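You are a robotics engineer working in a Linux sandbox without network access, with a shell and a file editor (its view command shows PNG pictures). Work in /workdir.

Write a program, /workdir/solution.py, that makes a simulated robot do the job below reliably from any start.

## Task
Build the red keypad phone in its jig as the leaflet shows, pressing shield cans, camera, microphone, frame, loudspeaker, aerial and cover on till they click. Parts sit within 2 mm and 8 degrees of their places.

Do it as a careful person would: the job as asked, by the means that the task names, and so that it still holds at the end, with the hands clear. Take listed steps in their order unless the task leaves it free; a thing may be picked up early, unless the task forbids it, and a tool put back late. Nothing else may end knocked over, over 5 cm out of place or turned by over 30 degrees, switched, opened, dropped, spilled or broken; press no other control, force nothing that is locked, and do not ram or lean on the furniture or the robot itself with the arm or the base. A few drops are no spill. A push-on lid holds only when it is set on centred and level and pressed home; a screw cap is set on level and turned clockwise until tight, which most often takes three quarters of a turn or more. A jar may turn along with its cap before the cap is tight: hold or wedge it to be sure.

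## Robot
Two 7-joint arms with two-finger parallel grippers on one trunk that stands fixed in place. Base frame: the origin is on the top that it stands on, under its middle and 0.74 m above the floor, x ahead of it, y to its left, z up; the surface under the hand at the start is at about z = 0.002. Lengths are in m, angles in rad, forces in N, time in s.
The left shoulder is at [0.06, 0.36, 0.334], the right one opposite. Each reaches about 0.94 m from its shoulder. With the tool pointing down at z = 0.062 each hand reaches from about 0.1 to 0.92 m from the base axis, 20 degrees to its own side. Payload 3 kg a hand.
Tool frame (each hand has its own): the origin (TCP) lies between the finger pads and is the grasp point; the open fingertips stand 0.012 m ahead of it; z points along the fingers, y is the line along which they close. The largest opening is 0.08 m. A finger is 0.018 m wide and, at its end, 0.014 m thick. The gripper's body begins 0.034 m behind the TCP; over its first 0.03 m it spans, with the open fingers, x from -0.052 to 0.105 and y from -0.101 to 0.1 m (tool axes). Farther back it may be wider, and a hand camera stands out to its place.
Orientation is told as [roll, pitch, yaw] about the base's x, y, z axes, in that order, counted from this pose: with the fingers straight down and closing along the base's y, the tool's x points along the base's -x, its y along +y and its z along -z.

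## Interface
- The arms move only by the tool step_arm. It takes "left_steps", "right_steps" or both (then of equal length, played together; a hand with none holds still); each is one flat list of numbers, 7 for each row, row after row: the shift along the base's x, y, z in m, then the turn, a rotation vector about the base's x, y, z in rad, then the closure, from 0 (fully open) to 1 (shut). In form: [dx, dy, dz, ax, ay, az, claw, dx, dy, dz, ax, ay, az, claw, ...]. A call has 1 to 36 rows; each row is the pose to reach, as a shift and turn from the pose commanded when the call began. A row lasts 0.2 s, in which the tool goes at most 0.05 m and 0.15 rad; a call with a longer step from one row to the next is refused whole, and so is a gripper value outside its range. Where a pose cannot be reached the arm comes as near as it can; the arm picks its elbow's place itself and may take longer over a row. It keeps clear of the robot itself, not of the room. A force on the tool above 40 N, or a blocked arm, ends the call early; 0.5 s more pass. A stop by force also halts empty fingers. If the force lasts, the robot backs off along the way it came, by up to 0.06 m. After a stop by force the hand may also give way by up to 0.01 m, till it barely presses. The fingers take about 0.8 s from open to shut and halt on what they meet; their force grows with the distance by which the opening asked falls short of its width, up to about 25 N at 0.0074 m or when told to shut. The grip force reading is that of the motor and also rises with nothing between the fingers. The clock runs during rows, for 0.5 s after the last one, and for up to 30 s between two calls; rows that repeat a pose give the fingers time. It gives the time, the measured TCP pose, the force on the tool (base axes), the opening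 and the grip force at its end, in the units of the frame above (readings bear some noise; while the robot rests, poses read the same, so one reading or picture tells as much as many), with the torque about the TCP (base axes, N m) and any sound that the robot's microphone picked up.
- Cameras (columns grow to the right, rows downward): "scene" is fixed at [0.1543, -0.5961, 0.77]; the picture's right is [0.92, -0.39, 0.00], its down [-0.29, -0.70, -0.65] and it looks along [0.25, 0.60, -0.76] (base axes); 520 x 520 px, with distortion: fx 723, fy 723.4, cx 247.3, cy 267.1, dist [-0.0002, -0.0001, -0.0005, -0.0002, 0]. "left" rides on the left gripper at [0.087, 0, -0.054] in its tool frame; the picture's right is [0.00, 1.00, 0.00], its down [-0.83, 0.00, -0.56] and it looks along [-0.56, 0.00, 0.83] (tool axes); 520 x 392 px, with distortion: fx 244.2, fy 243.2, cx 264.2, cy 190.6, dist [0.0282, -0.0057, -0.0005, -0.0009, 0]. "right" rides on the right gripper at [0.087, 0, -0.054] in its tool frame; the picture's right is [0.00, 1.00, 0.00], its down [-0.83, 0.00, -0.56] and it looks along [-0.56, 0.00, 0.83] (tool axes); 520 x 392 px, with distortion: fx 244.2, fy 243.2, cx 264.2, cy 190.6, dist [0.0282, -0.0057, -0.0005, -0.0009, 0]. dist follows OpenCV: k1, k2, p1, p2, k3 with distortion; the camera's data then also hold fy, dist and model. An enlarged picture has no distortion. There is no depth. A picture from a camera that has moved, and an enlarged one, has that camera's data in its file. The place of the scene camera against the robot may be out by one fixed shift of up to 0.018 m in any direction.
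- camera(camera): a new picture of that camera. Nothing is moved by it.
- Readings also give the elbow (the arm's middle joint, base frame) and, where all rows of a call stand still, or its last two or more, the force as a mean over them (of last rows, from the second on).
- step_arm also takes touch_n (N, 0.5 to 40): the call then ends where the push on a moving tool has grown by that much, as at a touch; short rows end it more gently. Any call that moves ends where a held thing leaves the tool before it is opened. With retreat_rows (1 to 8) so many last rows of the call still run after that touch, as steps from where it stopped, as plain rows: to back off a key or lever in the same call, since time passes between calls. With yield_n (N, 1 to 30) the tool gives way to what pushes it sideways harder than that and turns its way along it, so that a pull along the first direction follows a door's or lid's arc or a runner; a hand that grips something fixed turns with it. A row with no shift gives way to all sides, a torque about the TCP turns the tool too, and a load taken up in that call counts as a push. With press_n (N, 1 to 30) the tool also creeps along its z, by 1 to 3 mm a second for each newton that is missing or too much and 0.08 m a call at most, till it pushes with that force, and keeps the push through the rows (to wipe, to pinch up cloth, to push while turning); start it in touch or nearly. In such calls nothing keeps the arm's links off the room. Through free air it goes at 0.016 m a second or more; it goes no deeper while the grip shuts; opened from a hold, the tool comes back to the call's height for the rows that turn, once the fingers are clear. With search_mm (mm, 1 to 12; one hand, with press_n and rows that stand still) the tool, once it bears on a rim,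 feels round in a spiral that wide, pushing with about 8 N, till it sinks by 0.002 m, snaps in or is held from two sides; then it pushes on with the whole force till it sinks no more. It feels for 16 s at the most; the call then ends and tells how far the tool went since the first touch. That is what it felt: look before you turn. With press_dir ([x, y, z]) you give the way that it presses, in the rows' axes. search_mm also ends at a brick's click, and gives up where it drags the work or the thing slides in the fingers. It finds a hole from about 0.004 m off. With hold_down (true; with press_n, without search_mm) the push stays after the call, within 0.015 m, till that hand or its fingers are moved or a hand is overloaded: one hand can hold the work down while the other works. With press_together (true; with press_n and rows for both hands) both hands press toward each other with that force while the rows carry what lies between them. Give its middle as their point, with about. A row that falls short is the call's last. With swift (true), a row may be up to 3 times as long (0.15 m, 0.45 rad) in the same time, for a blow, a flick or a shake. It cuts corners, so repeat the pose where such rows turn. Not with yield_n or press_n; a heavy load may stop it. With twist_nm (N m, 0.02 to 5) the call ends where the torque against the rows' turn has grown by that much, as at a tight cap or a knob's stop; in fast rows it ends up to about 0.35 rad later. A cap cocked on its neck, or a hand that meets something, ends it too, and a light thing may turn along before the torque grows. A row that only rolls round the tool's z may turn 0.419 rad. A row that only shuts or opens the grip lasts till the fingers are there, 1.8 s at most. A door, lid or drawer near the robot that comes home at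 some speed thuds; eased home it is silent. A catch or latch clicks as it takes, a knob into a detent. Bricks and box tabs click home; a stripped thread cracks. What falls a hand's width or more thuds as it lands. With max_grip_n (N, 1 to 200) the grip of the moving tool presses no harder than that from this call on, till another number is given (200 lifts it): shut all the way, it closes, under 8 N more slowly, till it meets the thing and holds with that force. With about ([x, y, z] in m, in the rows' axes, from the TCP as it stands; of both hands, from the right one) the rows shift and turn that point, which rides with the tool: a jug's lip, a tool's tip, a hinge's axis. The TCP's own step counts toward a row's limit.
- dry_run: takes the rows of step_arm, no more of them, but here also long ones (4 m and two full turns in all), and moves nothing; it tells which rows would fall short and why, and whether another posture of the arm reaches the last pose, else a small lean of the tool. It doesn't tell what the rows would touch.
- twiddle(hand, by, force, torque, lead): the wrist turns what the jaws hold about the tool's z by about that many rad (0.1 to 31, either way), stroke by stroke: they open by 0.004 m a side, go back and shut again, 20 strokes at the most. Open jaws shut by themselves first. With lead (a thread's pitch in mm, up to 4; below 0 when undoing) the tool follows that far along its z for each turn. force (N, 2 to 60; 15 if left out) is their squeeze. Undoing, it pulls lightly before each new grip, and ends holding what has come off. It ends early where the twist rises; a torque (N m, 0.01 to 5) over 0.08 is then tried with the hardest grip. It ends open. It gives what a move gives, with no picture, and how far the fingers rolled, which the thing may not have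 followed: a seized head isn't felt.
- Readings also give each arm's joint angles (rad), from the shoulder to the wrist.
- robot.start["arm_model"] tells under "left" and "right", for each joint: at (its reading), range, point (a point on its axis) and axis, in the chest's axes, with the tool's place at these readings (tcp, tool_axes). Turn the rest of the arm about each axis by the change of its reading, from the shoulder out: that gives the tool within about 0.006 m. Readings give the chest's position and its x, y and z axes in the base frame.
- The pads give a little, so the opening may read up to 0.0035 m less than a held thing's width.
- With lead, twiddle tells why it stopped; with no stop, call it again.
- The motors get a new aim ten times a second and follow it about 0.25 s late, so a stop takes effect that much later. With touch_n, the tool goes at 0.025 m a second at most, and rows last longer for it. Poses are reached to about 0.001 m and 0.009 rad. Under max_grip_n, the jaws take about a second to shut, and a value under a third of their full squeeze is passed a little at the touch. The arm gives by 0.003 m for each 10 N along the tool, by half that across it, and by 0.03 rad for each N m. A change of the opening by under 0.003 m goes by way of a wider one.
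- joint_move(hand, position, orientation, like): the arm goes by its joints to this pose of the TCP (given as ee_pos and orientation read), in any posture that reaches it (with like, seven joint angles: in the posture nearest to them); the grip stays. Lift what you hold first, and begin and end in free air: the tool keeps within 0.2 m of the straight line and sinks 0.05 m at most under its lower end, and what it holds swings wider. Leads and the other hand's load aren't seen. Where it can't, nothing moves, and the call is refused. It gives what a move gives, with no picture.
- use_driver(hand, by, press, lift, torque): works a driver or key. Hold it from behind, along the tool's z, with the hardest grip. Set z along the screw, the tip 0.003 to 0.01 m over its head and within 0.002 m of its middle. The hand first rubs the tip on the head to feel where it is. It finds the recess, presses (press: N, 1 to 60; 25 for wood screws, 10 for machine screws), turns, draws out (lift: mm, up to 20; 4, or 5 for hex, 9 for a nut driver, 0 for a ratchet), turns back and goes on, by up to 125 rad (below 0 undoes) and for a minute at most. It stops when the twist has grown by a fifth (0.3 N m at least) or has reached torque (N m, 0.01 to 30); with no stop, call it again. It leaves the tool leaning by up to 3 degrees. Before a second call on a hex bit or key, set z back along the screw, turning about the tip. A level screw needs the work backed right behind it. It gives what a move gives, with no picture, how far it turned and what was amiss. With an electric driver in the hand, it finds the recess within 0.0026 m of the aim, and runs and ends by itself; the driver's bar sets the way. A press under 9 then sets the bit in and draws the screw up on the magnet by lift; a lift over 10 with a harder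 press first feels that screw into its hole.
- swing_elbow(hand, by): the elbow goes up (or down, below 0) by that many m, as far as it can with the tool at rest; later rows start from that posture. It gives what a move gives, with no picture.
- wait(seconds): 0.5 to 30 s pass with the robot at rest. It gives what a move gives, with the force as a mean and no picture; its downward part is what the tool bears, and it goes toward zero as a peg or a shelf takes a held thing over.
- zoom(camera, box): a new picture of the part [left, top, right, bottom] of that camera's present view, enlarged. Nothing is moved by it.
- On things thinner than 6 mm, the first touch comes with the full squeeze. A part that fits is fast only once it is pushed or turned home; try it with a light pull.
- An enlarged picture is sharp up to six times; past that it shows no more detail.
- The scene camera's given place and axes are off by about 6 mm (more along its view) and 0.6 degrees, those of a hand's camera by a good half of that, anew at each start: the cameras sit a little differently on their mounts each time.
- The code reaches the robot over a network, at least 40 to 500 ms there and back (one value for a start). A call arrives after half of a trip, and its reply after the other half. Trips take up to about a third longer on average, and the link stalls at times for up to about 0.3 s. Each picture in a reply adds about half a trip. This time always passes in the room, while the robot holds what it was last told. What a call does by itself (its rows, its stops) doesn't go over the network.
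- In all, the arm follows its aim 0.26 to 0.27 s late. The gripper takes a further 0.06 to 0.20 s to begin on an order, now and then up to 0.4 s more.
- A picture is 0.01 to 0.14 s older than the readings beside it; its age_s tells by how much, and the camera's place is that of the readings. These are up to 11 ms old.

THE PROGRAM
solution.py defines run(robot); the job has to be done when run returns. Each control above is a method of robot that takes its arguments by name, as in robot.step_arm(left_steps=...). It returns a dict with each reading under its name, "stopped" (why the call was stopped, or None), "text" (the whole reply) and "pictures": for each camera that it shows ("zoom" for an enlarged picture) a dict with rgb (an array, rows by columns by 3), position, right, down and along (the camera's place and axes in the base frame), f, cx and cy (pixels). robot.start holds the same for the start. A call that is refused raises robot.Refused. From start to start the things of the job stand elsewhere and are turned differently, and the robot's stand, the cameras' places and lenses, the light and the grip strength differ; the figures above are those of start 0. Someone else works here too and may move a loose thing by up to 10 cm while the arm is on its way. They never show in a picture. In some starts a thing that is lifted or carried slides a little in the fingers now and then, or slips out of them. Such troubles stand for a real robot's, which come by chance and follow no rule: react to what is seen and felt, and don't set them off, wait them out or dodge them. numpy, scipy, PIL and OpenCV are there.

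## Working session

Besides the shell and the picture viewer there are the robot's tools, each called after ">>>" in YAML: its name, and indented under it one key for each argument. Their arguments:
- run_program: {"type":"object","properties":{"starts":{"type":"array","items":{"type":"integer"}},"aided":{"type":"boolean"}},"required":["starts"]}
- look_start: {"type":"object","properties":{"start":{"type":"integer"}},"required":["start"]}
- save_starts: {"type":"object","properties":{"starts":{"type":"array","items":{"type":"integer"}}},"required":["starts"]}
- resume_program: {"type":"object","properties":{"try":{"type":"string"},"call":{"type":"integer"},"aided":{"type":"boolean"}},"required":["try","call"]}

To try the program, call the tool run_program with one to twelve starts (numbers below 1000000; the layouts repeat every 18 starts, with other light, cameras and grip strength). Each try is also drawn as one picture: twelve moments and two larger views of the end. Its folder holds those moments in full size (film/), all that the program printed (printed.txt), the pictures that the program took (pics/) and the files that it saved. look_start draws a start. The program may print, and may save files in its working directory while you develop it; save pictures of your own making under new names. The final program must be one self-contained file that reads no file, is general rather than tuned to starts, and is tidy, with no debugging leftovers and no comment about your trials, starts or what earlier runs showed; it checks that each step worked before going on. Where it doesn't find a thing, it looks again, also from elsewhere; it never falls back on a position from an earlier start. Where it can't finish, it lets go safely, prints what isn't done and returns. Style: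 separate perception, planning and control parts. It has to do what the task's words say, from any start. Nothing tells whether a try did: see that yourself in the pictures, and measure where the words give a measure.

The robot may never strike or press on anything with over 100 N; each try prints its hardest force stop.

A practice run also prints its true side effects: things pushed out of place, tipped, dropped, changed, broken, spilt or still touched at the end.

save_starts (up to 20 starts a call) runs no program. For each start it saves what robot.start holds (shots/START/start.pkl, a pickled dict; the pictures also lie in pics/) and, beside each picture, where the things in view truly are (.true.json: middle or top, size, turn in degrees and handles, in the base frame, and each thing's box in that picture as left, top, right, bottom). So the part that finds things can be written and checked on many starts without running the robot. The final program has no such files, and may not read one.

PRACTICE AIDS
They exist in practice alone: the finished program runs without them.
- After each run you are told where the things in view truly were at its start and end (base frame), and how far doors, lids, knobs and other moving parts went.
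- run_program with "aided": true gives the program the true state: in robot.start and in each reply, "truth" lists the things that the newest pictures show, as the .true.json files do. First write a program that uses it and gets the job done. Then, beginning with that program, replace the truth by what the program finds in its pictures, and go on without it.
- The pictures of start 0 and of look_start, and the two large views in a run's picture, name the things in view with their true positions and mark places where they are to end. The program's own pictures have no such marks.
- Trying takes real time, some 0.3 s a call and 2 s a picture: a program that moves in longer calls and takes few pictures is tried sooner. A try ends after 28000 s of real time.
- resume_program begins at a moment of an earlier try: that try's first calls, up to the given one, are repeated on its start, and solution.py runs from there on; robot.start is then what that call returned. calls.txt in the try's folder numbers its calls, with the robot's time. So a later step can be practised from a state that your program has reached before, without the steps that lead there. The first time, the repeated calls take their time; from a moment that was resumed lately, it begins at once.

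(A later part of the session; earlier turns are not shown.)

```bash
cd /workdir && cat src/b_models.py src/d_find.py
```

```text
# ======================================================================================
# Part models: flat patches stacked from the bottom up, as seen from above.
# A part's origin is the middle of its underside, and its +y points to the phone's top.
# ======================================================================================


def box(x, y, width, length, radius=0.0):
    """Counter-clockwise outline of a rectangle with rounded corners."""
    outline = []
    for quarter, (sx, sy) in enumerate([(1, 1), (-1, 1), (-1, -1), (1, -1)]):
        for angle in (quarter + np.linspace(0, 1, 7 if radius else 1)) * np.pi / 2:
            outline.append([x + sx * (width / 2 - radius) + radius * np.cos(angle),
                            y + sy * (length / 2 - radius) + radius * np.sin(angle)])
    return np.array(outline)


def disc(x, y, diameter):
    angles = np.linspace(0, 2 * np.pi, 32, endpoint=False)
    return np.c_[x + diameter / 2 * np.cos(angles), y + diameter / 2 * np.sin(angles)]


@dataclass
class Patch:
    outline: np.ndarray
    z: float
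    colour: tuple = None  # None: an opening
    foot: float = None  # the patch tops a block that reaches down to here
    lip: float = None  # height of a recess's edge


def pocket(outer, inner, top, floor, rim_colour, floor_colour):
    """A rim with a chamfered lead-in round a recess."""
    return [Patch(outer, top, rim_colour), Patch(inner, floor, floor_colour, lip=top - 1)]


def log_colour(rgb):
    return np.log(np.asarray(rgb, np.float32) + 20)


class Model:
    """The shape and look of a thing: a height map, sample points on its edges and on its faces."""

    CELL = 0.2

    def __init__(self, patches, symmetry=1):
        self.patches, self.symmetry = patches, symmetry
        corners = np.vstack([p.outline for p in patches])
        self.size = np.r_[np.ptp(corners, axis=0), max(p.z for p in patches)]
        self.radius = np.linalg.norm(corners, axis=1).max()
        self.corner = corners.min(0) - 2
        self.labels = np.full(np.ceil((self.size[1::-1] + 4) / self.CELL).astype(int), -1, np.int32)
        for i, patch in enumerate(patches):
            cells = np.round((patch.outline - self.corner) / self.CELL * 16).astype(np.int32)
            cv2.fillPoly(self.labels, [cells], i, shift=4)
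        self.known = np.array([p.colour is not None for p in patches] + [False])
        self.heights = np.where(self.known, [p.z for p in patches] + [0], -np.inf)
        self.colours = log_colour([p.colour or (0, 0, 0) for p in patches] + [(0, 0, 0)])
        self.points, self.normals, self.contrasts, self.owners = self._edge_samples()
        self.face_points, self.face_owners = self._face_samples()
        self.template = self._template()

    def label_at(self, xy):
        cells = np.round((xy[..., :2] - self.corner) / self.CELL).astype(int)
        cells = np.clip(cells, 0, np.array(self.labels.shape[::-1]) - 1)
        return self.labels[cells[..., 1], cells[..., 0]]

    def height_at(self, xy):
        return self.heights[self.label_at(xy)]

    def _edge_samples(self):
        samples = []
        for i, patch in enumerate(self.patches):
            ring = np.vstack([patch.outline, patch.outline[:1]])
            along = np.r_[0, np.cumsum(np.linalg.norm(np.diff(ring, axis=0), axis=1))]
            count = int(max(12, along[-1] / np.clip(self.radius / 14, 0.5, 2.5)))
            at = (np.arange(count) + 0.5) * along[-1] / count
            side = np.searchsorted(along, at) - 1
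            tangent = unit(ring[side + 1] - ring[side])
            xy = ring[side] + tangent * (at - along[side])[:, None]
            normal = np.c_[tangent[:, 1], -tangent[:, 0]]
            inner, outer = self.label_at(xy - 0.35 * normal), self.label_at(xy + 0.35 * normal)
            contrast = self.colours[i] - self.colours[outer]
            signed = self.known[i] & self.known[outer] & (np.linalg.norm(contrast, axis=1) > 0.4)
            contrast = unit(contrast) * signed[:, None]
            keep = (inner == i) & (outer < i)
            for z in [patch.lip or patch.z] + ([] if patch.foot is None else [patch.foot]):
                rows = np.c_[xy, np.full(count, z), normal, np.zeros(count), contrast, np.full(count, i)]
                samples.append(rows[keep])
        samples = np.vstack(samples)
        return samples[:, :3], samples[:, 3:6], samples[:, 6:9], samples[:, 9].astype(int)

    def _face_samples(self):
        step = self.radius / 22
        xy = np.mgrid[-self.radius:self.radius:step, -self.radius:self.radius:step].reshape(2, -1).T
        labels = self.label_at(xy)
        keep = self.known[labels]
        for shift in ((1, 0), (0, 1), (-1, 0), (0, -1)):
            keep &= self.label_at(xy + np.array(shift) * max(0.4, step / 3)) == labels
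        return np.c_[xy, self.heights[labels]][keep], labels[keep]

    def _template(self):
        """A few edge points with their normals, and a few face points with their colours, for a coarse search."""
        def spread(chosen, count):
            chosen = np.flatnonzero(chosen)
            return chosen[np.unique(np.linspace(0, len(chosen) - 1, count).astype(int))] if len(chosen) else chosen

        upper = np.array([self.patches[i].foot != z for i, z in zip(self.owners, self.points[:, 2])])
        broad = np.array([np.ptp(p.outline, axis=0).min() > self.radius / 20 + 0.45 for p in self.patches])
        marked = (self.contrasts.any(1) | ~self.known[self.owners]) & broad[self.owners]
        edges = np.r_[spread(upper & (self.owners == 0), 36), spread(upper & marked, 24)]
        shades, shade_of = np.unique(self.colours[self.face_owners], axis=0, return_inverse=True)
        shares = np.sqrt(np.bincount(shade_of.ravel()))
        faces = np.concatenate([spread(shade_of.ravel() == i, round(24 * share / shares.sum()))
                                for i, share in enumerate(shares)])
        return self.points[edges], self.normals[edges], self.face_points[faces], shades, shade_of.ravel()[faces]

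    def turned_to(self, T, yaw):
        """Of the poses that look the same as T, the one nearest to the yaw."""
        turn = wrap(yaw - yaw_of(T))
        return T @ flat(0, 0, 0, turn - wrap(turn, 2 * np.pi / self.symmetry) if self.symmetry else turn)

    def rim(self, T):
        """Points round the thing's lower and upper outline."""
        return apply(T, self.points[self.owners == 0])

    def hides(self, points, eye):
        """Whether the thing stands between the points and the eye; all in its own frame."""
        rays = eye - points
        rises = np.array([0.5, 1.0, 1.7, 2.6, 3.8, 5.5, 8.0])[:, None, None]
        probes = points + rays / np.maximum(rays[:, 2:], 1.0) * rises
        return np.any(self.height_at(probes) > probes[..., 2] + 0.3, axis=0)


RED, BLACK, GOLD, STEEL = (125, 42, 38), (48, 50, 52), (185, 152, 78), (180, 178, 168)
GREEN, WHITE, CHIP = (46, 92, 72), (188, 188, 178), (40, 42, 40)


def jig_model():
    patches = [Patch(box(0, 0, 91.8, 161.8, 6), 9.45, (154, 151, 142))]
    for sx, sy in itertools.product((-1, 1), repeat=2):
        for thickness, top in ((4.6, 12.4), (2.4, 14.5)):
            patches += [Patch(box(sx * (32 - thickness / 2), sy * 58.3, thickness, 12), top, BLACK, foot=10),
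                        Patch(box(sx * 21.4, sy * (69 - thickness / 2), 12, thickness), top, BLACK, foot=10)]
    return Model(patches, symmetry=2)


def tray_model(width):
    return Model([Patch(box(0, 0, width, 146, 8), 4, (150, 155, 155))], symmetry=2)


def shell_model():
    return Model(
        [Patch(box(0, 0, 54, 128, 4.5), 7.2, RED, foot=0.3), Patch(box(0, 0, 50.8, 124.8, 3), 1.2, RED, lip=6.5)]
        + pocket(box(0, 17.1, 47.6, 63.6, 2.5), box(0, 17.1, 43.7, 59.6, 0.8), 4.8, 1.2, RED, RED)
        + pocket(box(0, 54.3, 18.2, 10.2, 2.5), box(0, 54.3, 15.6, 7.6, 1.3), 4.8, 1.2, RED, RED)
        + [Patch(box(0, 18.6, 37.9, 50.8, 0.8), 1.4, (40, 41, 35)), Patch(box(0, 54.3, 9.6, 1.5, 0.7), 1.3, BLACK),
           Patch(box(0, -38.6, 42.6, 40.7), 0.6)])


def earpiece_model():
    return Model([Patch(box(0, 0, 15, 7, 1), 2.6, BLACK, foot=0), Patch(box(0, 0, 8, 5, 0.6), 2.8, STEEL),
                  Patch(box(-5.7, 0, 1.4, 4), 2.9, GOLD), Patch(box(5.7, 0, 1.4, 4), 2.9, GOLD)], symmetry=2)


def display_model():
    return Model([Patch(box(0, 0, 43, 59, 0.8), 2.4, (142, 140, 130), foot=0),
                  Patch(box(0, 13.2, 26, 9), 2.45, WHITE), Patch(box(0, -19.8, 24, 17.6), 2.45, (160, 105, 48)),
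                  Patch(box(0, -24.6, 16, 3.7), 3.2, GOLD)])


def keypad_model():
    domes = [Patch(disc(x, y, 4.3), 4.7, (132, 132, 121)) for x in (-15, 0, 15) for y in (1.7, -4.4, -11, -17.6)]
    return Model([Patch(box(0, 0, 49.7, 46.8, 3), 4.5, (180, 180, 170), foot=2.4),
                  Patch(box(-17, 14, 9.5, 10.7, 2.5), 4.7, (70, 131, 90)),
                  Patch(box(17, 14, 9.5, 10.7, 2.5), 4.7, (167, 81, 76))] + domes)


def board_model():
    chips = [(-9, 29, 17.7, 13.5, 2.4), (13.5, 29, 8.5, 6.4, 2.4), (-12, 6, 9.2, 9.2, 1.7), (3, 7, 6.2, 7.2, 1.7),
             (-16, -44, 6.1, 6.1, 1.7)]
    contacts = [Patch(box(x, y, 1.3, 4.2), 3.5, GOLD) for x in (-2.5, 0, 2.5) for y in (-18.3, -25.3)]
    return Model(
        [Patch(box(0, 0, 50, 124, 3), 1.0, GREEN, foot=0)]
        + pocket(box(0, 50, 11.4, 11.4, 1.8), box(0, 50, 8.9, 8.9, 0.6), 3.6, 1.0, STEEL, GREEN)
        + pocket(box(14, -53, 9.8, 9.8, 2.2), box(14, -53, 7.5, 7.5, 1.2), 2.5, 1.0, STEEL, GREEN)
        + [Patch(box(-9, 29, 22.1, 18, 1), 2.3, STEEL), Patch(box(-9, 29, 20.6, 16.4, 0.4), 1, GREEN, lip=2.7),
           Patch(box(13.5, 29, 13.1, 10.9, 1), 2.3, STEEL), Patch(box(13.5, 29, 11.6, 9.4, 0.4), 1, GREEN, lip=2.7)]
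        + [Patch(box(x, y, w, h), z, CHIP) for x, y, w, h, z in chips]
        + [Patch(box(15, 4.1, 4, 6), 2.1, STEEL), Patch(box(-6.1, -54.9, 8, 6), 2.8, STEEL),
           Patch(box(0, -21.8, 17, 27, 0.5), 3.3, STEEL), Patch(box(0, -21.8, 10.9, 12.8), 3.45, CHIP)] + contacts)


def can_model(width, length, height):
    holes = [Patch(disc(sx * width / 4, sy * length / 4, 1.05), height, BLACK) for sx in (-1, 1) for sy in (-1, 1)]
    return Model([Patch(box(0, 0, width - 0.15, length - 0.15, 1.2), height - 0.2, STEEL, foot=0)] + holes, symmetry=2)


def microphone_model():
    return Model([Patch(box(0, 0, 7, 7, 0.9), 2.1, (58, 96, 144), foot=0), Patch(disc(0, 0, 4.35), 2.3, GOLD)],
                 symmetry=4)


def camera_model():
    return Model([Patch(box(0, 0, 8.4, 8.4, 0.4), 3.6, BLACK, foot=0), Patch(disc(0, 0, 6.4), 5.6, BLACK),
                  Patch(disc(0, 0, 3.2), 5.7, (40, 60, 95))], symmetry=4)


def frame_model():
    rims = [(box(-15.4, 52.4, 10, 16, 2), box(-15.4, 52.4, 7.8, 13.8, 1), 6.3),
            (box(15, 54, 13, 12, 2), box(15, 54, 10.8, 9.8, 1), 6.3),
            (disc(-8, 26, 27.1), disc(-8, 26, 24.6), 6.4), (disc(14.7, 20, 12.9), disc(14.7, 20, 10.8), 5.5),
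            (box(0, -19.1, 43.2, 58.2, 2.5), box(0, -19.1, 40.8, 55.8, 1), 6.4),
            (box(0, -54.7, 42.8, 12, 2), box(0, -54.7, 40.8, 9.9, 1), 5.5)]
    return Model(
        [Patch(box(0, 0, 50, 124, 3), 6.3, BLACK, foot=0.1), Patch(box(0, 0, 47.4, 121.6, 2), 3.8, BLACK, lip=6.9)]
        + [patch for outer, inner, top in rims for patch in pocket(outer, inner, top, 3.8, BLACK, BLACK)]
        + [Patch(box(0, 50, 12, 12), 3.8), Patch(box(0, -22, 16, 26.1), 3.8),
           Patch(np.array([(8.1, -12.6), (12.1, -9), (8.1, -9)]), 3.85, WHITE)]
        + [Patch(box(x, 6.9, 1.9, 3.8), 4, GOLD) for x in (-15, -11.5, -8)])


def aerial_model():
    bars = [(-10.4, 2.5, 14), (-12, -2.5, 11), (-10.4, 0, 8), (-2, 0, 4.8)]
    posts = [(-16.8, 0, 6), (-7, -1.25, 3.5), (-3.9, 1.25, 3.5)]
    trace = [box(s * x, s * y, w, 1.1) for x, y, w in bars for s in (-1, 1)]
    trace += [box(s * x, s * y, 1.1, h) for x, y, h in posts for s in (-1, 1)]
    return Model([Patch(box(0, 0, 40, 9, 1), 4, BLACK, foot=0)] + [Patch(t, 4.1, (175, 124, 85)) for t in trace],
                 symmetry=2)


def motor_model():
    return Model([Patch(disc(0, 0, 10), 2.8, STEEL, foot=0), Patch(disc(0, 0, 7.2), 3.1, (181, 160, 75))], symmetry=0)


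def loudspeaker_model():
    return Model([Patch(disc(0, 0, 24), 4, BLACK, foot=0), Patch(disc(0, 0, 15), 5.3, STEEL)], symmetry=0)


def sim_model():
    outline = np.array([(7.5, -12.5), (7.5, 9.5), (4.5, 12.5), (-7.5, 12.5), (-7.5, -12.5)])
    return Model([Patch(outline, 0.8, (207, 179, 64), foot=0)])


def torch_model():
    return Model([Patch(box(0, 0, 10, 9, 1), 5.6, WHITE, foot=0), Patch(disc(0, 0, 3), 5.8, (196, 184, 102))],
                 symmetry=2)


def jack_model():
    pads = [Patch(box(x, y, 1.1, 2.2), 5.1, (210, 165, 80)) for x in (-2, 2) for y in (-3, 3)]
    return Model([Patch(box(0, 0, 7, 13, 0.5), 5, (194, 114, 59), foot=0)] + pads, symmetry=2)


def battery_model():
    contacts = [Patch(box(x, 23.6, 2.3, 6.3), 6.6, GOLD) for x in (-15, -11.5, -8)]
    return Model([Patch(box(0, 0, 40, 55, 0.8), 6.5, (48, 70, 104), foot=0),
                  Patch(box(0, 22.5, 38, 8.3), 6.55, WHITE)] + contacts)


def cover_model():
    slots = [Patch(box(-7.8, 26.2 + 3.2 * k, w, 1.2, 0.6), 11.6, BLACK) for k, w in
             ((-2, 12), (-1, 17), (0, 19), (1, 17), (2, 12))]
    return Model([Patch(box(0, 0, 54, 128, 4.5), 10.7, RED, foot=0), Patch(box(0, 50.2, 13, 13, 3), 11.6, BLACK),
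                  Patch(disc(15, 54.1, 7), 11.6, WHITE)] + slots)


# ======================================================================================
# Perception: searching for a model anywhere in the pictures from one camera place
# ======================================================================================


class Sheet:
    """The pictures from one camera place, laid out on a level plane. Rows run along y, columns along x."""

    PLANE = 10.0
    DIRECTIONS = 8

    def __init__(self, views, middle, half_size, cell):
        self.views, self.cell, self.eye = views, cell, views[0].camera[:3, 3]
        self.corner = np.array(middle[:2]) - half_size
        size = np.ceil(2 * np.broadcast_to(half_size, 2) / cell / 8).astype(int) * 8
        self.image, self.valid = np.zeros((*size[::-1], 3), np.float32), np.zeros(size[::-1], bool)
        corners = np.float32([(0, 0), (size[0], 0), size, (0, size[1])]) / 4 + np.float32(size) * 3 / 8
        coarse = self.ground(np.moveaxis(np.mgrid[3.5:size[1]:8, 3.5:size[0]:8][::-1], 0, -1))
        for view in views:
            seen = np.kron(view.sees(coarse, margin=6), np.ones((8, 8), bool))
            warp = cv2.getPerspectiveTransform(corners, np.float32(view.project(self.ground(corners))))
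            self.image[seen] = cv2.warpPerspective(view.image, warp, tuple(map(int, size)), borderMode=cv2.BORDER_REPLICATE,
                                                   flags=cv2.INTER_LINEAR | cv2.WARP_INVERSE_MAP)[seen]
            self.valid |= seen
        self.levels = {}

    def ground(self, cells):
        xy = self.corner + cells * self.cell
        return np.concatenate([xy, np.full((*xy.shape[:-1], 1), self.PLANE)], axis=-1)

    def level(self, shrink):
        """The sheet at a coarser scale, and per direction how clear an edge lies at or next to each cell."""
        if shrink not in self.levels:
            image = cv2.resize(self.image, None, fx=1 / shrink, fy=1 / shrink, interpolation=cv2.INTER_AREA)
            valid = cv2.erode(np.uint8(self.valid[::shrink, ::shrink]), np.ones((3, 3)))
            gx, gy = (cv2.Sobel(image, cv2.CV_32F, k, 1 - k, scale=1 / 8) for k in (1, 0))
            xx, xy, yy = ((a * b).sum(-1) for a, b in ((gx, gx), (gx, gy), (gy, gy)))
            edges = []
            for angle in np.arange(self.DIRECTIONS) * 2 * np.pi / self.DIRECTIONS:
                along = (xx - yy) * np.float32(np.cos(angle)) + 2 * xy * np.float32(np.sin(angle))
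                edge = np.maximum(along / (xx + yy + 0.045**2), 0) * valid
                edges.append(np.uint8(40 * edge + 60 * cv2.dilate(edge, np.ones((3, 3)))))
            self.levels[shrink] = image, valid, edges
        return self.levels[shrink]

    def maps(self, model, cells_per_radius):
        """The scale that suits the model, and at that scale the maps of edges and of the model's colours."""
        shrink = int(np.clip(2 ** np.round(np.log2(model.radius / cells_per_radius / self.cell)), 1, 8))
        image, valid, edges = self.level(shrink)
        return shrink, edges, [np.uint8(100 * colour_match(image, shade) * valid) for shade in model.template[3]]

    def direction(self, normals):
        angles = np.arctan2(normals[..., 1], normals[..., 0])
        return np.round(angles / np.pi * self.DIRECTIONS).astype(int) % self.DIRECTIONS

    def search(self, model, rest, count):
        """The likeliest level poses of a thing whose underside is at about the height rest, with their scores."""
        shrink, edges, faces = self.maps(model, 22)
        rows, columns = edges[0].shape
        top = rest + model.patches[0].z
        scale = (self.eye[2] - self.PLANE) / (self.eye[2] - top) / self.cell / shrink
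        pad = int(model.radius * scale) + 2
        edges, faces = ([np.pad(m, pad).astype(np.uint16) for m in maps] for maps in (edges, faces))
        points, normals, spots, _, shade_of = model.template

        def total(maps, which, offsets):
            sums = np.zeros((rows, columns), np.uint16)
            for k, (x, y) in zip(which, np.round(offsets[:, :2] * scale).astype(int) + pad):
                sums += maps[k][y:y + rows, x:x + columns]
            return sums.astype(np.float32) / (100 * len(which))

        period = 2 * np.pi / model.symmetry if model.symmetry else 1e-3
        best, yaws = np.zeros((2, rows, columns), np.float32)
        for yaw in np.linspace(0, period, int(period * model.radius * scale / 2.2) + 1, endpoint=False):
            turn = flat(0, 0, 0, yaw)
            score = total(edges, self.direction(apply(turn, normals)), apply(turn, points))
            score *= total(faces, shade_of, apply(turn, spots))
            yaws[score > best] = yaw
            np.maximum(best, score, out=best)
        found = []
        for _ in range(count):
            row, column = np.unravel_index(best.argmax(), best.shape)
            ray = self.ground(np.array([column, row]) * shrink + (shrink - 1) / 2) - self.eye
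            middle = self.eye + ray * (top - self.eye[2]) / ray[2]
            found.append((float(best[row, column]), flat(*middle[:2], rest, yaws[row, column])))
            cv2.circle(best, (int(column), int(row)), int(0.6 * model.radius * scale) + 1, 0, -1)
        return found

    def rate(self, model, maps, turns, places):
        """Scores for many poses, given as rotation matrices (n, 3, 3) and positions (n, 3)."""
        shrink, edges, faces = maps
        points, normals, spots, _, shade_of = model.template

        def cells(local):
            rays = local @ turns.transpose(0, 2, 1) + (places - self.eye)[:, None]
            xy = self.eye[:2] + rays[..., :2] * (self.PLANE - self.eye[2]) / rays[..., 2:]
            return ((xy - self.corner) / self.cell + 0.5) / shrink

        def mean(layers, which, at):
            at = np.clip(at.astype(int), 0, np.array(layers[0].shape[::-1]) - 1)
            return np.array(layers)[which, at[..., 1], at[..., 0]].mean(1) / 100

        at = cells(points)
        along = cells(points + np.cross(UP, normals)) - at
        return mean(edges, self.direction(along[..., ::-1] * [1, -1]), at) * mean(faces, shade_of, cells(spots))


def close_sheet(view, model, T, spare):
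    """A sheet of one picture, round a thing at T."""
    eye = view.camera[:3, 3]
    stretch = (eye[2] - Sheet.PLANE) / (eye[2] - T[2, 3] - model.size[2])
    return Sheet([view], eye + stretch * (T[:3, 3] - eye), stretch * (model.radius + spare), model.radius / 44)


def hunt(model, T, views, cover=()):
    """The pose of a thing that may lie aslant near T, by trying many poses and narrowing down on the best."""
    random = np.random.default_rng(0)
    sheets = [close_sheet(view, model, T, 25) for view in views]
    ray = T[:3, 3] - sheets[0].eye
    spread = np.array([1.0, 1.0, 6.0, 0.35, 0.35, 0.15])
    guesses = random.normal(0, spread, (6000, 6)) + [0, 0, 3, 0, 0, 0]
    for detail, rounds in ((11, (0.4, 0.3, 0.2)), (22, (0.15, 0.1, 0.06))):
        maps = [sheet.maps(model, detail) for sheet in sheets]
        for share in rounds:
            turns = Rotation.from_rotvec(guesses[:, 3:]).as_matrix() @ T[:3, :3]
            places = T[:3, 3] + guesses[:, :3] + guesses[:, 2:3] * [*ray[:2] / ray[2], 0]
            places += model.size[2] * (T[:3, 2] - turns[:, :, 2])
            score = np.prod([sheet.rate(model, m, turns, places) for sheet, m in zip(sheets, maps)], axis=0)
            best = np.argsort(-score)[:150]
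            guesses = np.vstack([guesses[best], np.repeat(guesses[best], 12, 0) + random.normal(0, share * spread, (1800, 6))])
    fits = []
    for i in best[::25]:
        start = pose(places[i])
        start[:3, :3] = turns[i]
        fits.append(fit(model, fit(model, start, views, 1.0, FREE, cover).pose, views, 0.7, FREE, cover))
    return max(fits, key=lambda f: f.score)


def corner_likeness(model, T, view):
    """How well the corners show the thing's colour; it tells which way a cut corner points."""
    body = model.patches[0]
    pixels = view.project(apply(T, np.c_[0.92 * body.outline, np.full(len(body.outline), body.z)]))
    return float(colour_match(view.sample(pixels[None])[0], model.colours[0]).mean())


def measure(model, T, views, cover=()):
    """The pose of a thing near T from two pictures, the steeper one first."""
    result = resolve(model, T, views, cover)
    if model.symmetry == 1 and model.radius < 20:
        turned = fit(model, result.pose @ flat(0, 0, 0, np.pi), views, 0.7, FREE, cover)
        result = max(result, turned, key=lambda f: f.support + corner_likeness(model, f.pose, views[0]))
    if result.support < 0.65 and model.radius < 20:
        result = max(result, resolve(model, T @ flat(0, 0, 0, np.pi / 2), views, cover), key=lambda f: f.score)
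    if result.support < 0.65:
        result = max(result, hunt(model, T, views, cover), key=lambda f: f.score)
    return result


def laid_flat(model, T, views, levels, cover=()):
    """A pose that is level but for noise, fitted as level, and on one of the levels if it is near that."""
    if tilt_of(T) > max(0.025, 0.7 / model.radius):
        return T
    T = fit(model, levelled(T), views, 0.7, UPRIGHT, cover).pose
    rise = min(np.array(levels) - T[2, 3], key=abs)
    return fit(model, along_sight(T, views[-1], rise), views[-1:], 0.7, LEVEL, cover).pose if abs(rise) < 1 else T


def align(model, T, looks, cover):
    """Fits a thing of known height in the last picture of two looks, and shifts the looks till they agree on it."""
    fits = [fit(model, T, views[-1:], 1.5, LEVEL, cover) for views in looks]
    if any(result.support < 0.5 or result.visible < 0.08 for result in fits):
        return T
    agreed = between(fits[0].pose, fits[1].pose, 0.65)
    for result, views in zip(fits, looks):
        for view in views:
            view.tool = agreed @ inverse(result.pose) @ view.tool
    return agreed


def measure_held(model, view, held):
    """Fits a part in the fingers, in the tool's frame. As they close it may ride up and roll, but hardly slide or twist."""
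    freedom = np.array([0.2, 1, 3, 0.2, 0.1, 0.02]) if model.radius < 25 else np.array([3, 3, 3, 0.05, 0.05, 0.1])
    fits = []
    for rise, reach in ((0, 1.5), (-1.5, 1.5), (1.5, 1.5), (0, 4)):
        fits.append(fit(model, view.tool @ pose((0, 0, rise)) @ held, [view], reach, freedom, axes=view.tool))
        if fits[-1].support > 0.7:
            break
    best = max(fits, key=lambda f: f.support)
    return replace(best, pose=inverse(view.tool) @ best.pose)
```

```bash
cd /workdir && cat src/f_task.py
```

```text
# ======================================================================================
# Planning: grasps
# ======================================================================================

FULL_OPENING, HALF_FINGER = 80.2, 8.9
SPARE = 5.0  # by which the open fingers are wider than the part
NEAR_BASE = 162.0  # nearer than this to an arm's base, a part is hard to grip
RAKE_RUN_UP = 22.0  # the hand comes in low from this far out, as an arm's base widens higher up
HAUL = 32.0  # how far a tray may be drawn out


def finger_points(narrow, wide):
    """The undersides of both fingertips, over a range of openings, in the tool's frame."""
    x = np.linspace(-HALF_FINGER, HALF_FINGER, 19)
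    y = np.arange(narrow / 2, wide / 2 + 14.2, 0.7)
    x, y = (grid.ravel() for grid in np.meshgrid(x, np.r_[-y, y]))
    return np.c_[x, y, np.full(len(x), TIP)]


def depths_in(things, ground, points):
    """How deep the points lie under the top of the things or the ground; negative where they are clear."""
    depths = ground.height_at(points) - points[:, 2]
    for model, T in things:
        if np.linalg.norm(T[:2, 3] - points[0, :2]) < model.radius + 130:
            local = apply(inverse(T), points)
            depths = np.maximum(depths, model.height_at(local) - local[:, 2])
    return depths


def depth_in(things, ground, points):
    return depths_in(things, ground, points).max()


def backed(T, distance):
    return shifted(T, -distance * T[:3, 2])


def hover(T, height=TRAVEL_HEIGHT):
    return at_height(backed(T, 10), max(height, T[2, 3] + 8))


def carrying_height(things, points, tools):
    """The height of the TCP at which the points, in the frame of each of the tool poses, pass over all things."""
    top = max(top_of(model, T) for model, T in things)
    return max(top, 18) + 5 - min((points @ T[2, :3]).min() for T in tools)


def turned_about(point, turn):
    return pose(point) @ pose(turn=turn) @ pose(-np.array(point))


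def leaned(T, lean, inset=2.0):
    """The tool's pose T, leaned so that a point near the fingertips' lower corner takes the place of their middle.

    A positive lean lifts the camera; a negative one draws the back of the hand away.
    """
    return T @ pose((0, 0, TIP), (0, lean, 0)) @ pose((np.clip(lean / 0.3, -1, 1) * (HALF_FINGER - inset), 0, -TIP))


@dataclass
class Grasp:
    grip: Grip
    width: float
    opening: float
    turn: float  # by which a symmetric part is taken round
    hold: np.ndarray  # the tool's pose on the turned part, once that is in the fingers
    skew: np.ndarray  # from there to the tool's pose while the fingers close
    cost: float
    hand: object = None
    onward: tuple = ()  # the tool poses over and at the goal
    grounded: bool = False  # the part is so thin that the fingertips must touch what it lies on

    @property
    def squeeze(self):
        """By how much the opening asked for falls short of the width; the fingers are never told to shut."""
        return min(self.grip.squeeze, self.width - 4.3)

    def tool_at(self, T):
        return T @ flat(0, 0, 0, self.turn) @ self.hold @ self.skew


def tool_on(grip, shift, tip, flip):
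    """The tool's pose square on a part, with the fingertips at the height tip."""
    if grip.axis == ACROSS:
        return tool_down(0, shift, tip + TIP, flip + np.pi / 2)
    return tool_down(shift, 0, tip + TIP, flip)


def fitting_grasps(part):
    """The ways to hold a part for fitting it. Skewed ones keep the hand's body off a thing beside the part."""
    symmetry = part.model.symmetry or 8
    for (rank, grip), step, flip in itertools.product(enumerate(part.grips), range(symmetry), (0, np.pi)):
        width, turn = part.model.size[grip.axis], 2 * np.pi * step / symmetry
        for shift in grip.shifts:
            hold = tool_on(grip, shift, grip.tip, flip)
            dislike = (abs(shift) - abs(grip.shifts[0])) / 10 + 3 * rank + 5 * bool(step and part.tray)
            yield Grasp(grip, width, width + SPARE, turn, hold, np.eye(4), dislike)
            yield Grasp(grip, width, width + SPARE / 2, turn, hold, np.eye(4), dislike + 3)
            for side, roll in itertools.product((-1, 1), (0, 0.05, 0.1)) if part.model.radius > 60 else ():
                skew = turned_about((0, 0, TIP), (side * roll, 0, 0)) @ pose((0, side * (37.5 - width / 2), 0))
                yield Grasp(grip, width, FULL_OPENING, turn, hold, skew, dislike + 2 + 20 * roll)
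        hold = leaned(tool_on(grip, 0, grip.tip, flip), -0.3)
        yield Grasp(grip, width, width + SPARE, turn, hold, np.eye(4), 3 * rank + 5 * bool(step and part.tray) + 4)


def leaning_grasps(part, T):
    """Further ways, for a part that lies aslant or out of easy reach. They only serve to lay it on the mat."""
    for grip, flip in itertools.product(part.grips, (0, np.pi)):
        width, length = part.model.size[[grip.axis, 1 - grip.axis]]
        x, y, z = -(T @ tool_on(grip, 0, 0, flip))[2, :3]
        roll, pitch = -np.arcsin(y), np.arctan2(x, z)  # these would set the tool upright
        leans = np.r_[np.radians([0, -15, 15, -26, 30, -34, 44, 48, 52]), [pitch, pitch / 2] if abs(pitch) > 0.04 else []]
        shifts = (0, -length / 3, length / 3) if length > 15 or tilt_of(T) > 0.04 else (0,)
        for shift, lean, share in itertools.product(shifts, leans, (0, 0.5, 1) if abs(roll) > 0.04 else (0,)):
            askew = share * roll
            hold = leaned(tool_on(grip, shift, min(part.model.size[2] - 4.5, 1), flip), lean)
            skew = turned_about((0, 0, TIP), (askew, 0, 0)) @ pose((0, 0, abs(askew) * width / 2))
            dislike = 1 + 4 * abs(lean - pitch) + 12 * abs(askew) + abs(shift) / 5
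            yield Grasp(grip, width * np.cos(askew), width + SPARE + 1, 0.0, hold, skew, dislike)


def pad_contact(model, axis, tool):
    """The area of the pad that meets less of the part; the tool's pose is in the part's frame."""
    length, height = model.size[1 - axis], model.patches[0].z
    sides = np.mgrid[-1:1:2j, -length / 2 + 0.25:length / 2:0.5, 0.1:height:0.2].reshape(3, 2, -1).T
    sides[..., 0] *= model.size[axis] / 2
    x, _, z = apply(inverse(tool), sides[..., [axis, 1 - axis, 2]]).T
    return 0.1 * np.sum((np.abs(x) < HALF_FINGER) & (z < TIP) & (z > -5.3), axis=1).min()


def make_room(part, grasp, T, things, ground):
    """Raises the grasp until the fingers clear all round the part at T. Tells how much of a full hold is left."""
    tool = grasp.tool_at(T)
    depth = depth_in(things, ground, apply(tool, finger_points(grasp.width, grasp.opening + 1)))
    grasp.grounded = part.model.patches[0].z < 2 and depth > -0.3
    lift = depth - 0.1 if grasp.grounded else max(0, depth + 0.3)
    ample = min(part.model.size[1 - grasp.grip.axis], 14) * min(part.model.patches[0].z, 2.2)
    full = np.clip(pad_contact(part.model, grasp.grip.axis, grasp.hold @ grasp.skew), 0.7 * ample, ample)
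    grasp.hold = raised(grasp.hold, lift / T[2, 2])
    share = min(1, pad_contact(part.model, grasp.grip.axis, grasp.hold @ grasp.skew) / full)
    grasp.cost += 0.3 * lift + 10 * (1 - share)
    grasp.cost += sum(4 for failed in part.failed_grasps if np.abs(failed - tool)[:3, :3].max() < 0.2)
    return share


def release_pose(part, grasp, held, T, things, ground):
    """Where the tool lets go of a part that is to lie at T; held is the part's pose in the tool's frame."""
    exact = T @ inverse(held)
    turn = rotvec(exact @ inverse(levelled_tool(exact)))
    lean = tilt_of(grasp.hold @ FINGERS_DOWN)
    limit = max(0.35, lean - 0.3) if part.model.radius > 20 or lean > 0.1 else 0.0
    tool = pose(turn=turn * min(1, limit / (np.linalg.norm(turn) + 1e-9))) @ levelled_tool(exact)
    tool = shifted(tool, T[:3, 3] - (tool @ held)[:3, 3])
    outline = part.model.patches[0].outline
    sag = T[2, 3] - apply(tool @ held, np.c_[outline, 0 * outline[:, 0]])[:, 2].min()
    depth = depth_in(things, ground, apply(tool, finger_points(grasp.width, grasp.width + SPARE)))
    return raised(tool, max(depth, sag - 0.5) + 0.5)


def best_grasp(part, start, goal, hands, things, ground, leaning=False):
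    """The cheapest grasp that takes the part from start to goal; None if there is none. The goal may be None."""
    best, bound = None, 30.0
    grasps = [*fitting_grasps(part), *(leaning_grasps(part, start) if leaning else ())]
    grasps = [grasp for grasp in grasps if make_room(part, grasp, start, things, ground) > (0.2 if leaning else 0.65)]
    for grasp in sorted(grasps, key=lambda grasp: grasp.cost):
        if grasp.cost >= bound:
            break
        tool = grasp.tool_at(start)
        if goal is not None:
            release = release_pose(part, grasp, inverse(grasp.hold), goal, things, ground)
            grasp.onward = hover(release), release
            grasp.cost += 0.6 * ((release @ inverse(grasp.hold))[2, 3] - goal[2, 3])
        for hand in hands:
            cost = grasp.cost + hand.reluctance
            cost += hand.planner.effort([hover(tool), tool], grasp.onward) if cost < bound else 0
            if cost < bound:
                best, bound = replace(grasp, hand=hand, cost=cost), cost
    return best


def roomier_place(part, things, ground):
    """The nearest pose to which a hemmed-in part can be slid so that the fingers get round it; None if there is none."""
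    things = [(model, T) for model, T in things if apart(T, part.pose) < model.radius + part.model.radius + 50]
    foot = part.model.rim(flat(0, 0, 0.8))
    steps = np.mgrid[-24:25:1.5, -24:25:1.5, -1.6:1.61:0.1].reshape(3, -1).T
    steps = steps[np.argsort(np.linalg.norm(steps * [1, 1, 10], axis=1))]
    for spare in (SPARE + 6, SPARE + 1.5):
        fingers = [apply(tool_on(grip, 0, max(grip.tip, 0.8), 0), finger_points(width, width + spare)[::2])
                   for grip in part.grips for width in [part.model.size[grip.axis]]]
        for x, y, turn in steps:
            T = levelled(part.pose) @ flat(x, y, 0, turn)
            if (all(depth_in(things, ground, apply(between(levelled(part.pose), T, share), foot)) < 0 for share in (1, 0.5))
                    and any(depth_in(things, ground, apply(T, points)) < 0 for points in fingers)):
                return T if np.any([x, y, round(turn, 3)]) else None
    return None


def is_grippable(part, T, hands, things, ground):
    """Whether an upright hand gets round the part at T."""
    for grasp in leaning_grasps(part, T):
        if tilt_of(grasp.tool_at(T) @ FINGERS_DOWN) < 0.05 and make_room(part, grasp, T, things, ground) > 0.5:
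            if any(hand.planner.effort([grasp.tool_at(T)]) < 15 for hand in hands):
                return True
    return False


def way_out(part, along, hands, things, ground):
    """How far a part has to be pushed along the line for a hand to get round it; None if something is in the way."""
    foot = part.model.rim(raised(part.pose, 1.0))
    bedded = max(depth_in(things, ground, foot) + 0.5, 0)
    for distance in np.arange(6, 190, 6):
        there = foot + distance * along
        if depth_in(things, ground, there) > bedded or not hands[0].planner.is_open(there):
            return None
        T = shifted(part.pose, (distance - 6) * along)
        floor = depths_in(things, ground, part.model.rim(T) * [1, 1, 0])
        T = T if np.ptp(floor) > 0.5 else at_height(levelled(T), floor.max())
        if distance % 12 == 0 and is_grippable(part, T, hands, things, ground):
            return distance
    return None


def pushes(part, hands, things, ground):
    """The ways to push a part to where it can be gripped, as (cost, pose of the shut fingers beside it, shift)."""
    sole = finger_points(0, 1.5)[::2] * [1.1, 1, 1]
    for eighth in range(8):
        line = flat(*part.pose[:2, 3], 0, yaw_of(part.pose) + eighth * np.pi / 4)
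        distance, rim = way_out(part, line[:3, 0], hands, things, ground), part.model.rim(inverse(line) @ part.pose)
        width = np.ptp(rim[:, 1])
        for quarter, aside in itertools.product((0, 1), width * np.array([0, -0.12, 0.12, -0.25, 0.25])) if distance else ():
            ahead, across = np.roll(sole[:, :2].max(0), quarter)
            met = rim[np.abs(rim[:, 1] - aside) < across - 1]
            T = line @ tool_down(met[:, 0].min() - ahead - 1.5, aside, TIP, quarter * np.pi / 2)
            floors = [depth_in(things, ground, apply(shifted(T, gone * line[:3, 0]), sole)) for gone in range(0, distance + 12, 9)]
            met = met[(met[:, 0] < met[:, 0].min() + 3) & (met[:, 2] > floors[0] + 0.6)]
            if len(met) and max(floors) < floors[0] + 0.3:
                cost = distance / 20 + 4 * (eighth % 2) + 20 * abs(met[:, 1].mean()) / width + 8 / across
                yield cost, raised(T, floors[0] + 1.2), (distance + 2) * line[:3, 0]


def pushing(part, hands, things, ground):
    """For a part that cannot be gripped where it lies: a hand with its way to beside the part, and the shift."""
    for _, beside, shift in sorted(pushes(part, hands, things, ground), key=lambda push: push[0]):
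        poses = [beside @ flat(0, 0, 0, flip) for flip in (0, np.pi)]
        choice = cheapest([(hand.reluctance, hand, hover(T), T) for T in poses for hand in hands
                           if hand.planner.effort([T]) + hand.planner.effort([shifted(T, shift)]) < 22])
        if choice:
            return choice, shift
    return None, None


def fingertip_on(hands, spot, axis, things, ground):
    """A hand and its way to just over a spot, for setting the shut fingers on it.

    They stand side by side along the axis, or at need in another way that keeps them clear of the things.
    """
    options = []
    for hand, eighth, lean in itertools.product(hands, range(8), (0, -0.3)):
        yaw = eighth * np.pi / 4 + (np.pi / 2 if axis == ACROSS else 0)
        cost = hand.reluctance + abs(wrap(yaw_of(spot) + yaw - hand.yaw)) / 3 - 12 * lean + 8 * bool(eighth % 4)
        T = leaned(spot @ tool_down(0, 0, TIP + 1.2, yaw), lean, inset=0)
        if eighth % 4 == 0 or depth_in(things, ground, apply(T, finger_points(0, 0))) < -0.7:
            options.append((cost, hand, hover(T), T))
    return cheapest(options)


def from_base(hands, T):
    """The level way to T from the nearest arm's base."""
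    return min(((T[:3, 3] - hand.planner.kinematics.shoulder) * [1, 1, 0] for hand in hands), key=np.linalg.norm)


def drift(part, aim, along):
    """The way that a part goes when a finger pushes it along a line through the aim: square to the side that is met."""
    model = part.model
    met = np.argmin(unit((model.rim(part.pose) - aim) * [1, 1, 0]) @ along)
    return -part.pose[:3, :3] @ model.normals[model.owners == 0][met]


def raking(part, hands, things, ground):
    """For a part that lies too near an arm's base: a hand, and its way to set one of the open fingers beside the part.

    Closing the fingers then pushes the part away from the base.
    """
    middle, foot = part.pose[:3, 3], part.model.rim(raised(part.pose, 0.8))
    sweep, options = finger_points(part.model.size[:2].max(), FULL_OPENING)[::3], []
    away = unit(from_base(hands, part.pose))
    for turn, outward in itertools.product(np.radians(range(-72, 73, 12)), (0, 2, 4)):
        aim, along = middle + outward * away, apply(flat(0, 0, 0, turn), away)
        way, spot = drift(part, aim, along), aim + along * (((foot - aim) @ along).min() - 2)
        if way @ away > 0 and all(depth_in(things, ground, foot + gone * unit(way + along)) < 0 for gone in (10, 20, 32)):
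            for side, lean in itertools.product((-1, 1), (0, -0.3, 0.6, 0.8, 0.86)):
                T = tool_down(*spot + (TIP + 1.5) * UP, np.arctan2(along[1], along[0]) - side * np.pi / 2)
                T = leaned(T, lean, inset=0) @ pose((0, side * FULL_OPENING / 2, 0))
                outside = shifted(T, RAKE_RUN_UP * away + 3 * UP)
                if all(depth_in(things, ground, apply(there, sweep)) < -1 for there in (T, outside)):
                    cost = abs(lean) + 3 * abs(turn) - 3 * way @ along + outward
                    options += [(cost + hand.reluctance, hand, hover(outside), outside, T) for hand in hands]
    return cheapest(options)


def hauling(tray, stands, away, hands, things, ground):
    """For drawing a tray away from an arm's base by one of its empty pedestals: a hand with its way there, and the shift."""
    rim = tray.model.rim(raised(tray.pose, -3))
    others = [(model, T) for model, T in things if not covers(tray.model, tray.pose, T[:3, 3], -10)]
    for turn in (0, 0.4, -0.4, 0.8, -0.8):
        shift = HAUL * apply(flat(0, 0, 0, turn), away)
        if all(depth_in(others, ground, rim + share * shift) < 0 and hands[0].planner.is_open(rim + share * shift)
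               for share in (0.6, 1.2)):
            grips = [at_height(T @ tool_down(0, 0, 0, yaw), TRAY_TOP + 2 + TIP) for _, T in stands for yaw in np.arange(4) * np.pi / 2]
            return cheapest([(hand.reluctance + apart(T, tray.pose) / 20, hand, hover(T), T) for T in grips for hand in hands
                             if hand.planner.effort([shifted(T, shift)]) < 15]), shift
    return None, None


def free_places(part, near, things, ground, room):
    """Poses on the bare blue mat with room for the part and the fingers, the nearest first."""
    bare = ground.blue_mat & (room.distance(ground.points) > 15)
    for model, T in things:
        bare &= ~covers(model, T, ground.points, 3)
    half = part.model.size[:2] / 2 + np.where(part.model.size[:2] < 80, 22, 4)
    patch = np.mgrid[-1:1:13j, -1:1:13j, 0:1].reshape(3, -1).T * [*half, 0]
    spots = ground.points[::6, ::6][bare[::6, ::6]]
    for spot in spots[np.argsort(np.linalg.norm(spots - near[:3, 3], axis=1))]:
        for turn in (0, np.pi / 2, -np.pi / 2, np.pi):
            T = flat(*spot, yaw_of(near) + turn)
            if bare[ground.cell_of(apply(T, patch))].all():
                yield T


# ======================================================================================
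# Planning: where to look from, and where to wait
# ======================================================================================

STATION_HEIGHT = 340.0
STATIONS = [(130, -30), (130, 250), (-70, 250), (-70, -310), (130, -310), (-70, -30)]  # from the jig's middle


def camera_at(position, yaw, pitch=0.0):
    T = flat(0, 0, 0, yaw) @ pose(turn=(0, pitch, 0)) @ FINGERS_DOWN
    return shifted(T, position - apply(T, NOMINAL_MOUNT[:3, 3]))


def cheapest(options):
    """Of (cost, hand, tool poses...) options, the hand and poses that are best once the arm's effort is added."""
    best, bound = None, np.inf
    for cost, hand, *poses in sorted(options, key=lambda option: option[0]):
        if cost < bound:
            cost += hand.planner.effort(poses)
            if cost < bound:
                best, bound = (hand, *poses), cost
    return best


def station(hands, x, y):
    """A hand and its pose for a wide look down on the spot."""
    options = []
    for hand, dx, yaw in itertools.product(hands, (0, 30, -40), (0, -0.45, 0.45)):
        T = camera_at(np.array([x + dx, y, STATION_HEIGHT]), yaw, 0.42)
        far = np.linalg.norm(T[:2, 3] - hand.planner.kinematics.shoulder[:2])
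        options.append((abs(dx) / 30 + 2 * abs(yaw) + min(hand.reluctance, 1) + far / 300, hand, T))
    return cheapest(options)


def vantage(hand, point, yaw, height, slant, unlike=None):
    """A pose from which the camera sees the point from about this height and angle to the vertical.

    The line of sight differs from that of the view named unlike.
    """
    options = []
    for turn, lower, tip, pitch, aside in itertools.product(
            (0, -0.5, 0.5, -1, 1, -1.6, 1.6, -2.3, 2.3, np.pi), (0, 0.2, -0.3), (0, -0.2, 0.25), (0, 0.3, 0.55, -0.2),
            (0, -0.55, 0.55) if slant < 0.4 else (0,)):
        sight = apply(flat(0, 0, 0, yaw + turn), (-np.tan(slant + tip), aside, 1))
        T = camera_at(point + height * (1 - lower) * sight, yaw + turn, pitch)
        if (T[2, 3] > TRAVEL_HEIGHT - 1 and 0.1 < slant + tip + pitch < 1.05
                and (unlike is None or unit(sight) @ unit(unlike.camera[:3, 3] - point) < 0.93)):
            options.append((2 * abs(turn) + 8 * (abs(lower) + abs(tip) + abs(pitch) + abs(aside)), hand, T))
    best = cheapest(options)


def calibration_poses(hand, jig):
    """Near and far looks at the jig from many sides."""
    towards = jig.pose[:3, 3] - hand.planner.kinematics.shoulder
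    poses = []
    for i, turn in enumerate(np.linspace(-2.5, 2.5, 11)):
        yaw = np.arctan2(towards[1], towards[0]) + turn
        for height, slant in [(205, 0.17), (115, 0.65)][::1 if i % 2 else -1] + [(150, 0.85)]:
            back = np.array([np.cos(yaw), np.sin(yaw), 0]) * np.tan(slant)
            T = camera_at(jig.pose[:3, 3] + height * (UP - back), yaw)
            if hand.planner.effort([T]) < 7.5:
                poses.append(T)
                break
    return poses


def parking(hand, work):
    """A pose and a posture to wait in, which leave the other arm room over the place of work."""
    planner, options = hand.planner, []
    x, y, _ = planner.kinematics.shoulder
    column = np.array([[(*work, z, 60) for z in (100, 200, 300)]])
    for angle, height in itertools.product(np.radians([60, 45, 30, 15, 0, -15]), (430, 600)):
        T = tool_down(x + 320 * np.cos(angle), y + np.sign(y) * 320 * np.sin(angle), height, np.sign(y) * angle)
        q, cost = planner.postures(T)
        if len(q):
            crowding = np.maximum(120 - gaps(planner.body(q[cost.argmin()])[0][:, None], column), 0).sum()
            options.append((cost.min() - 2 * angle + height / 500 + crowding / 30, T, q[cost.argmin()]))
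    return min(options, key=lambda option: option[0])[1:]
```

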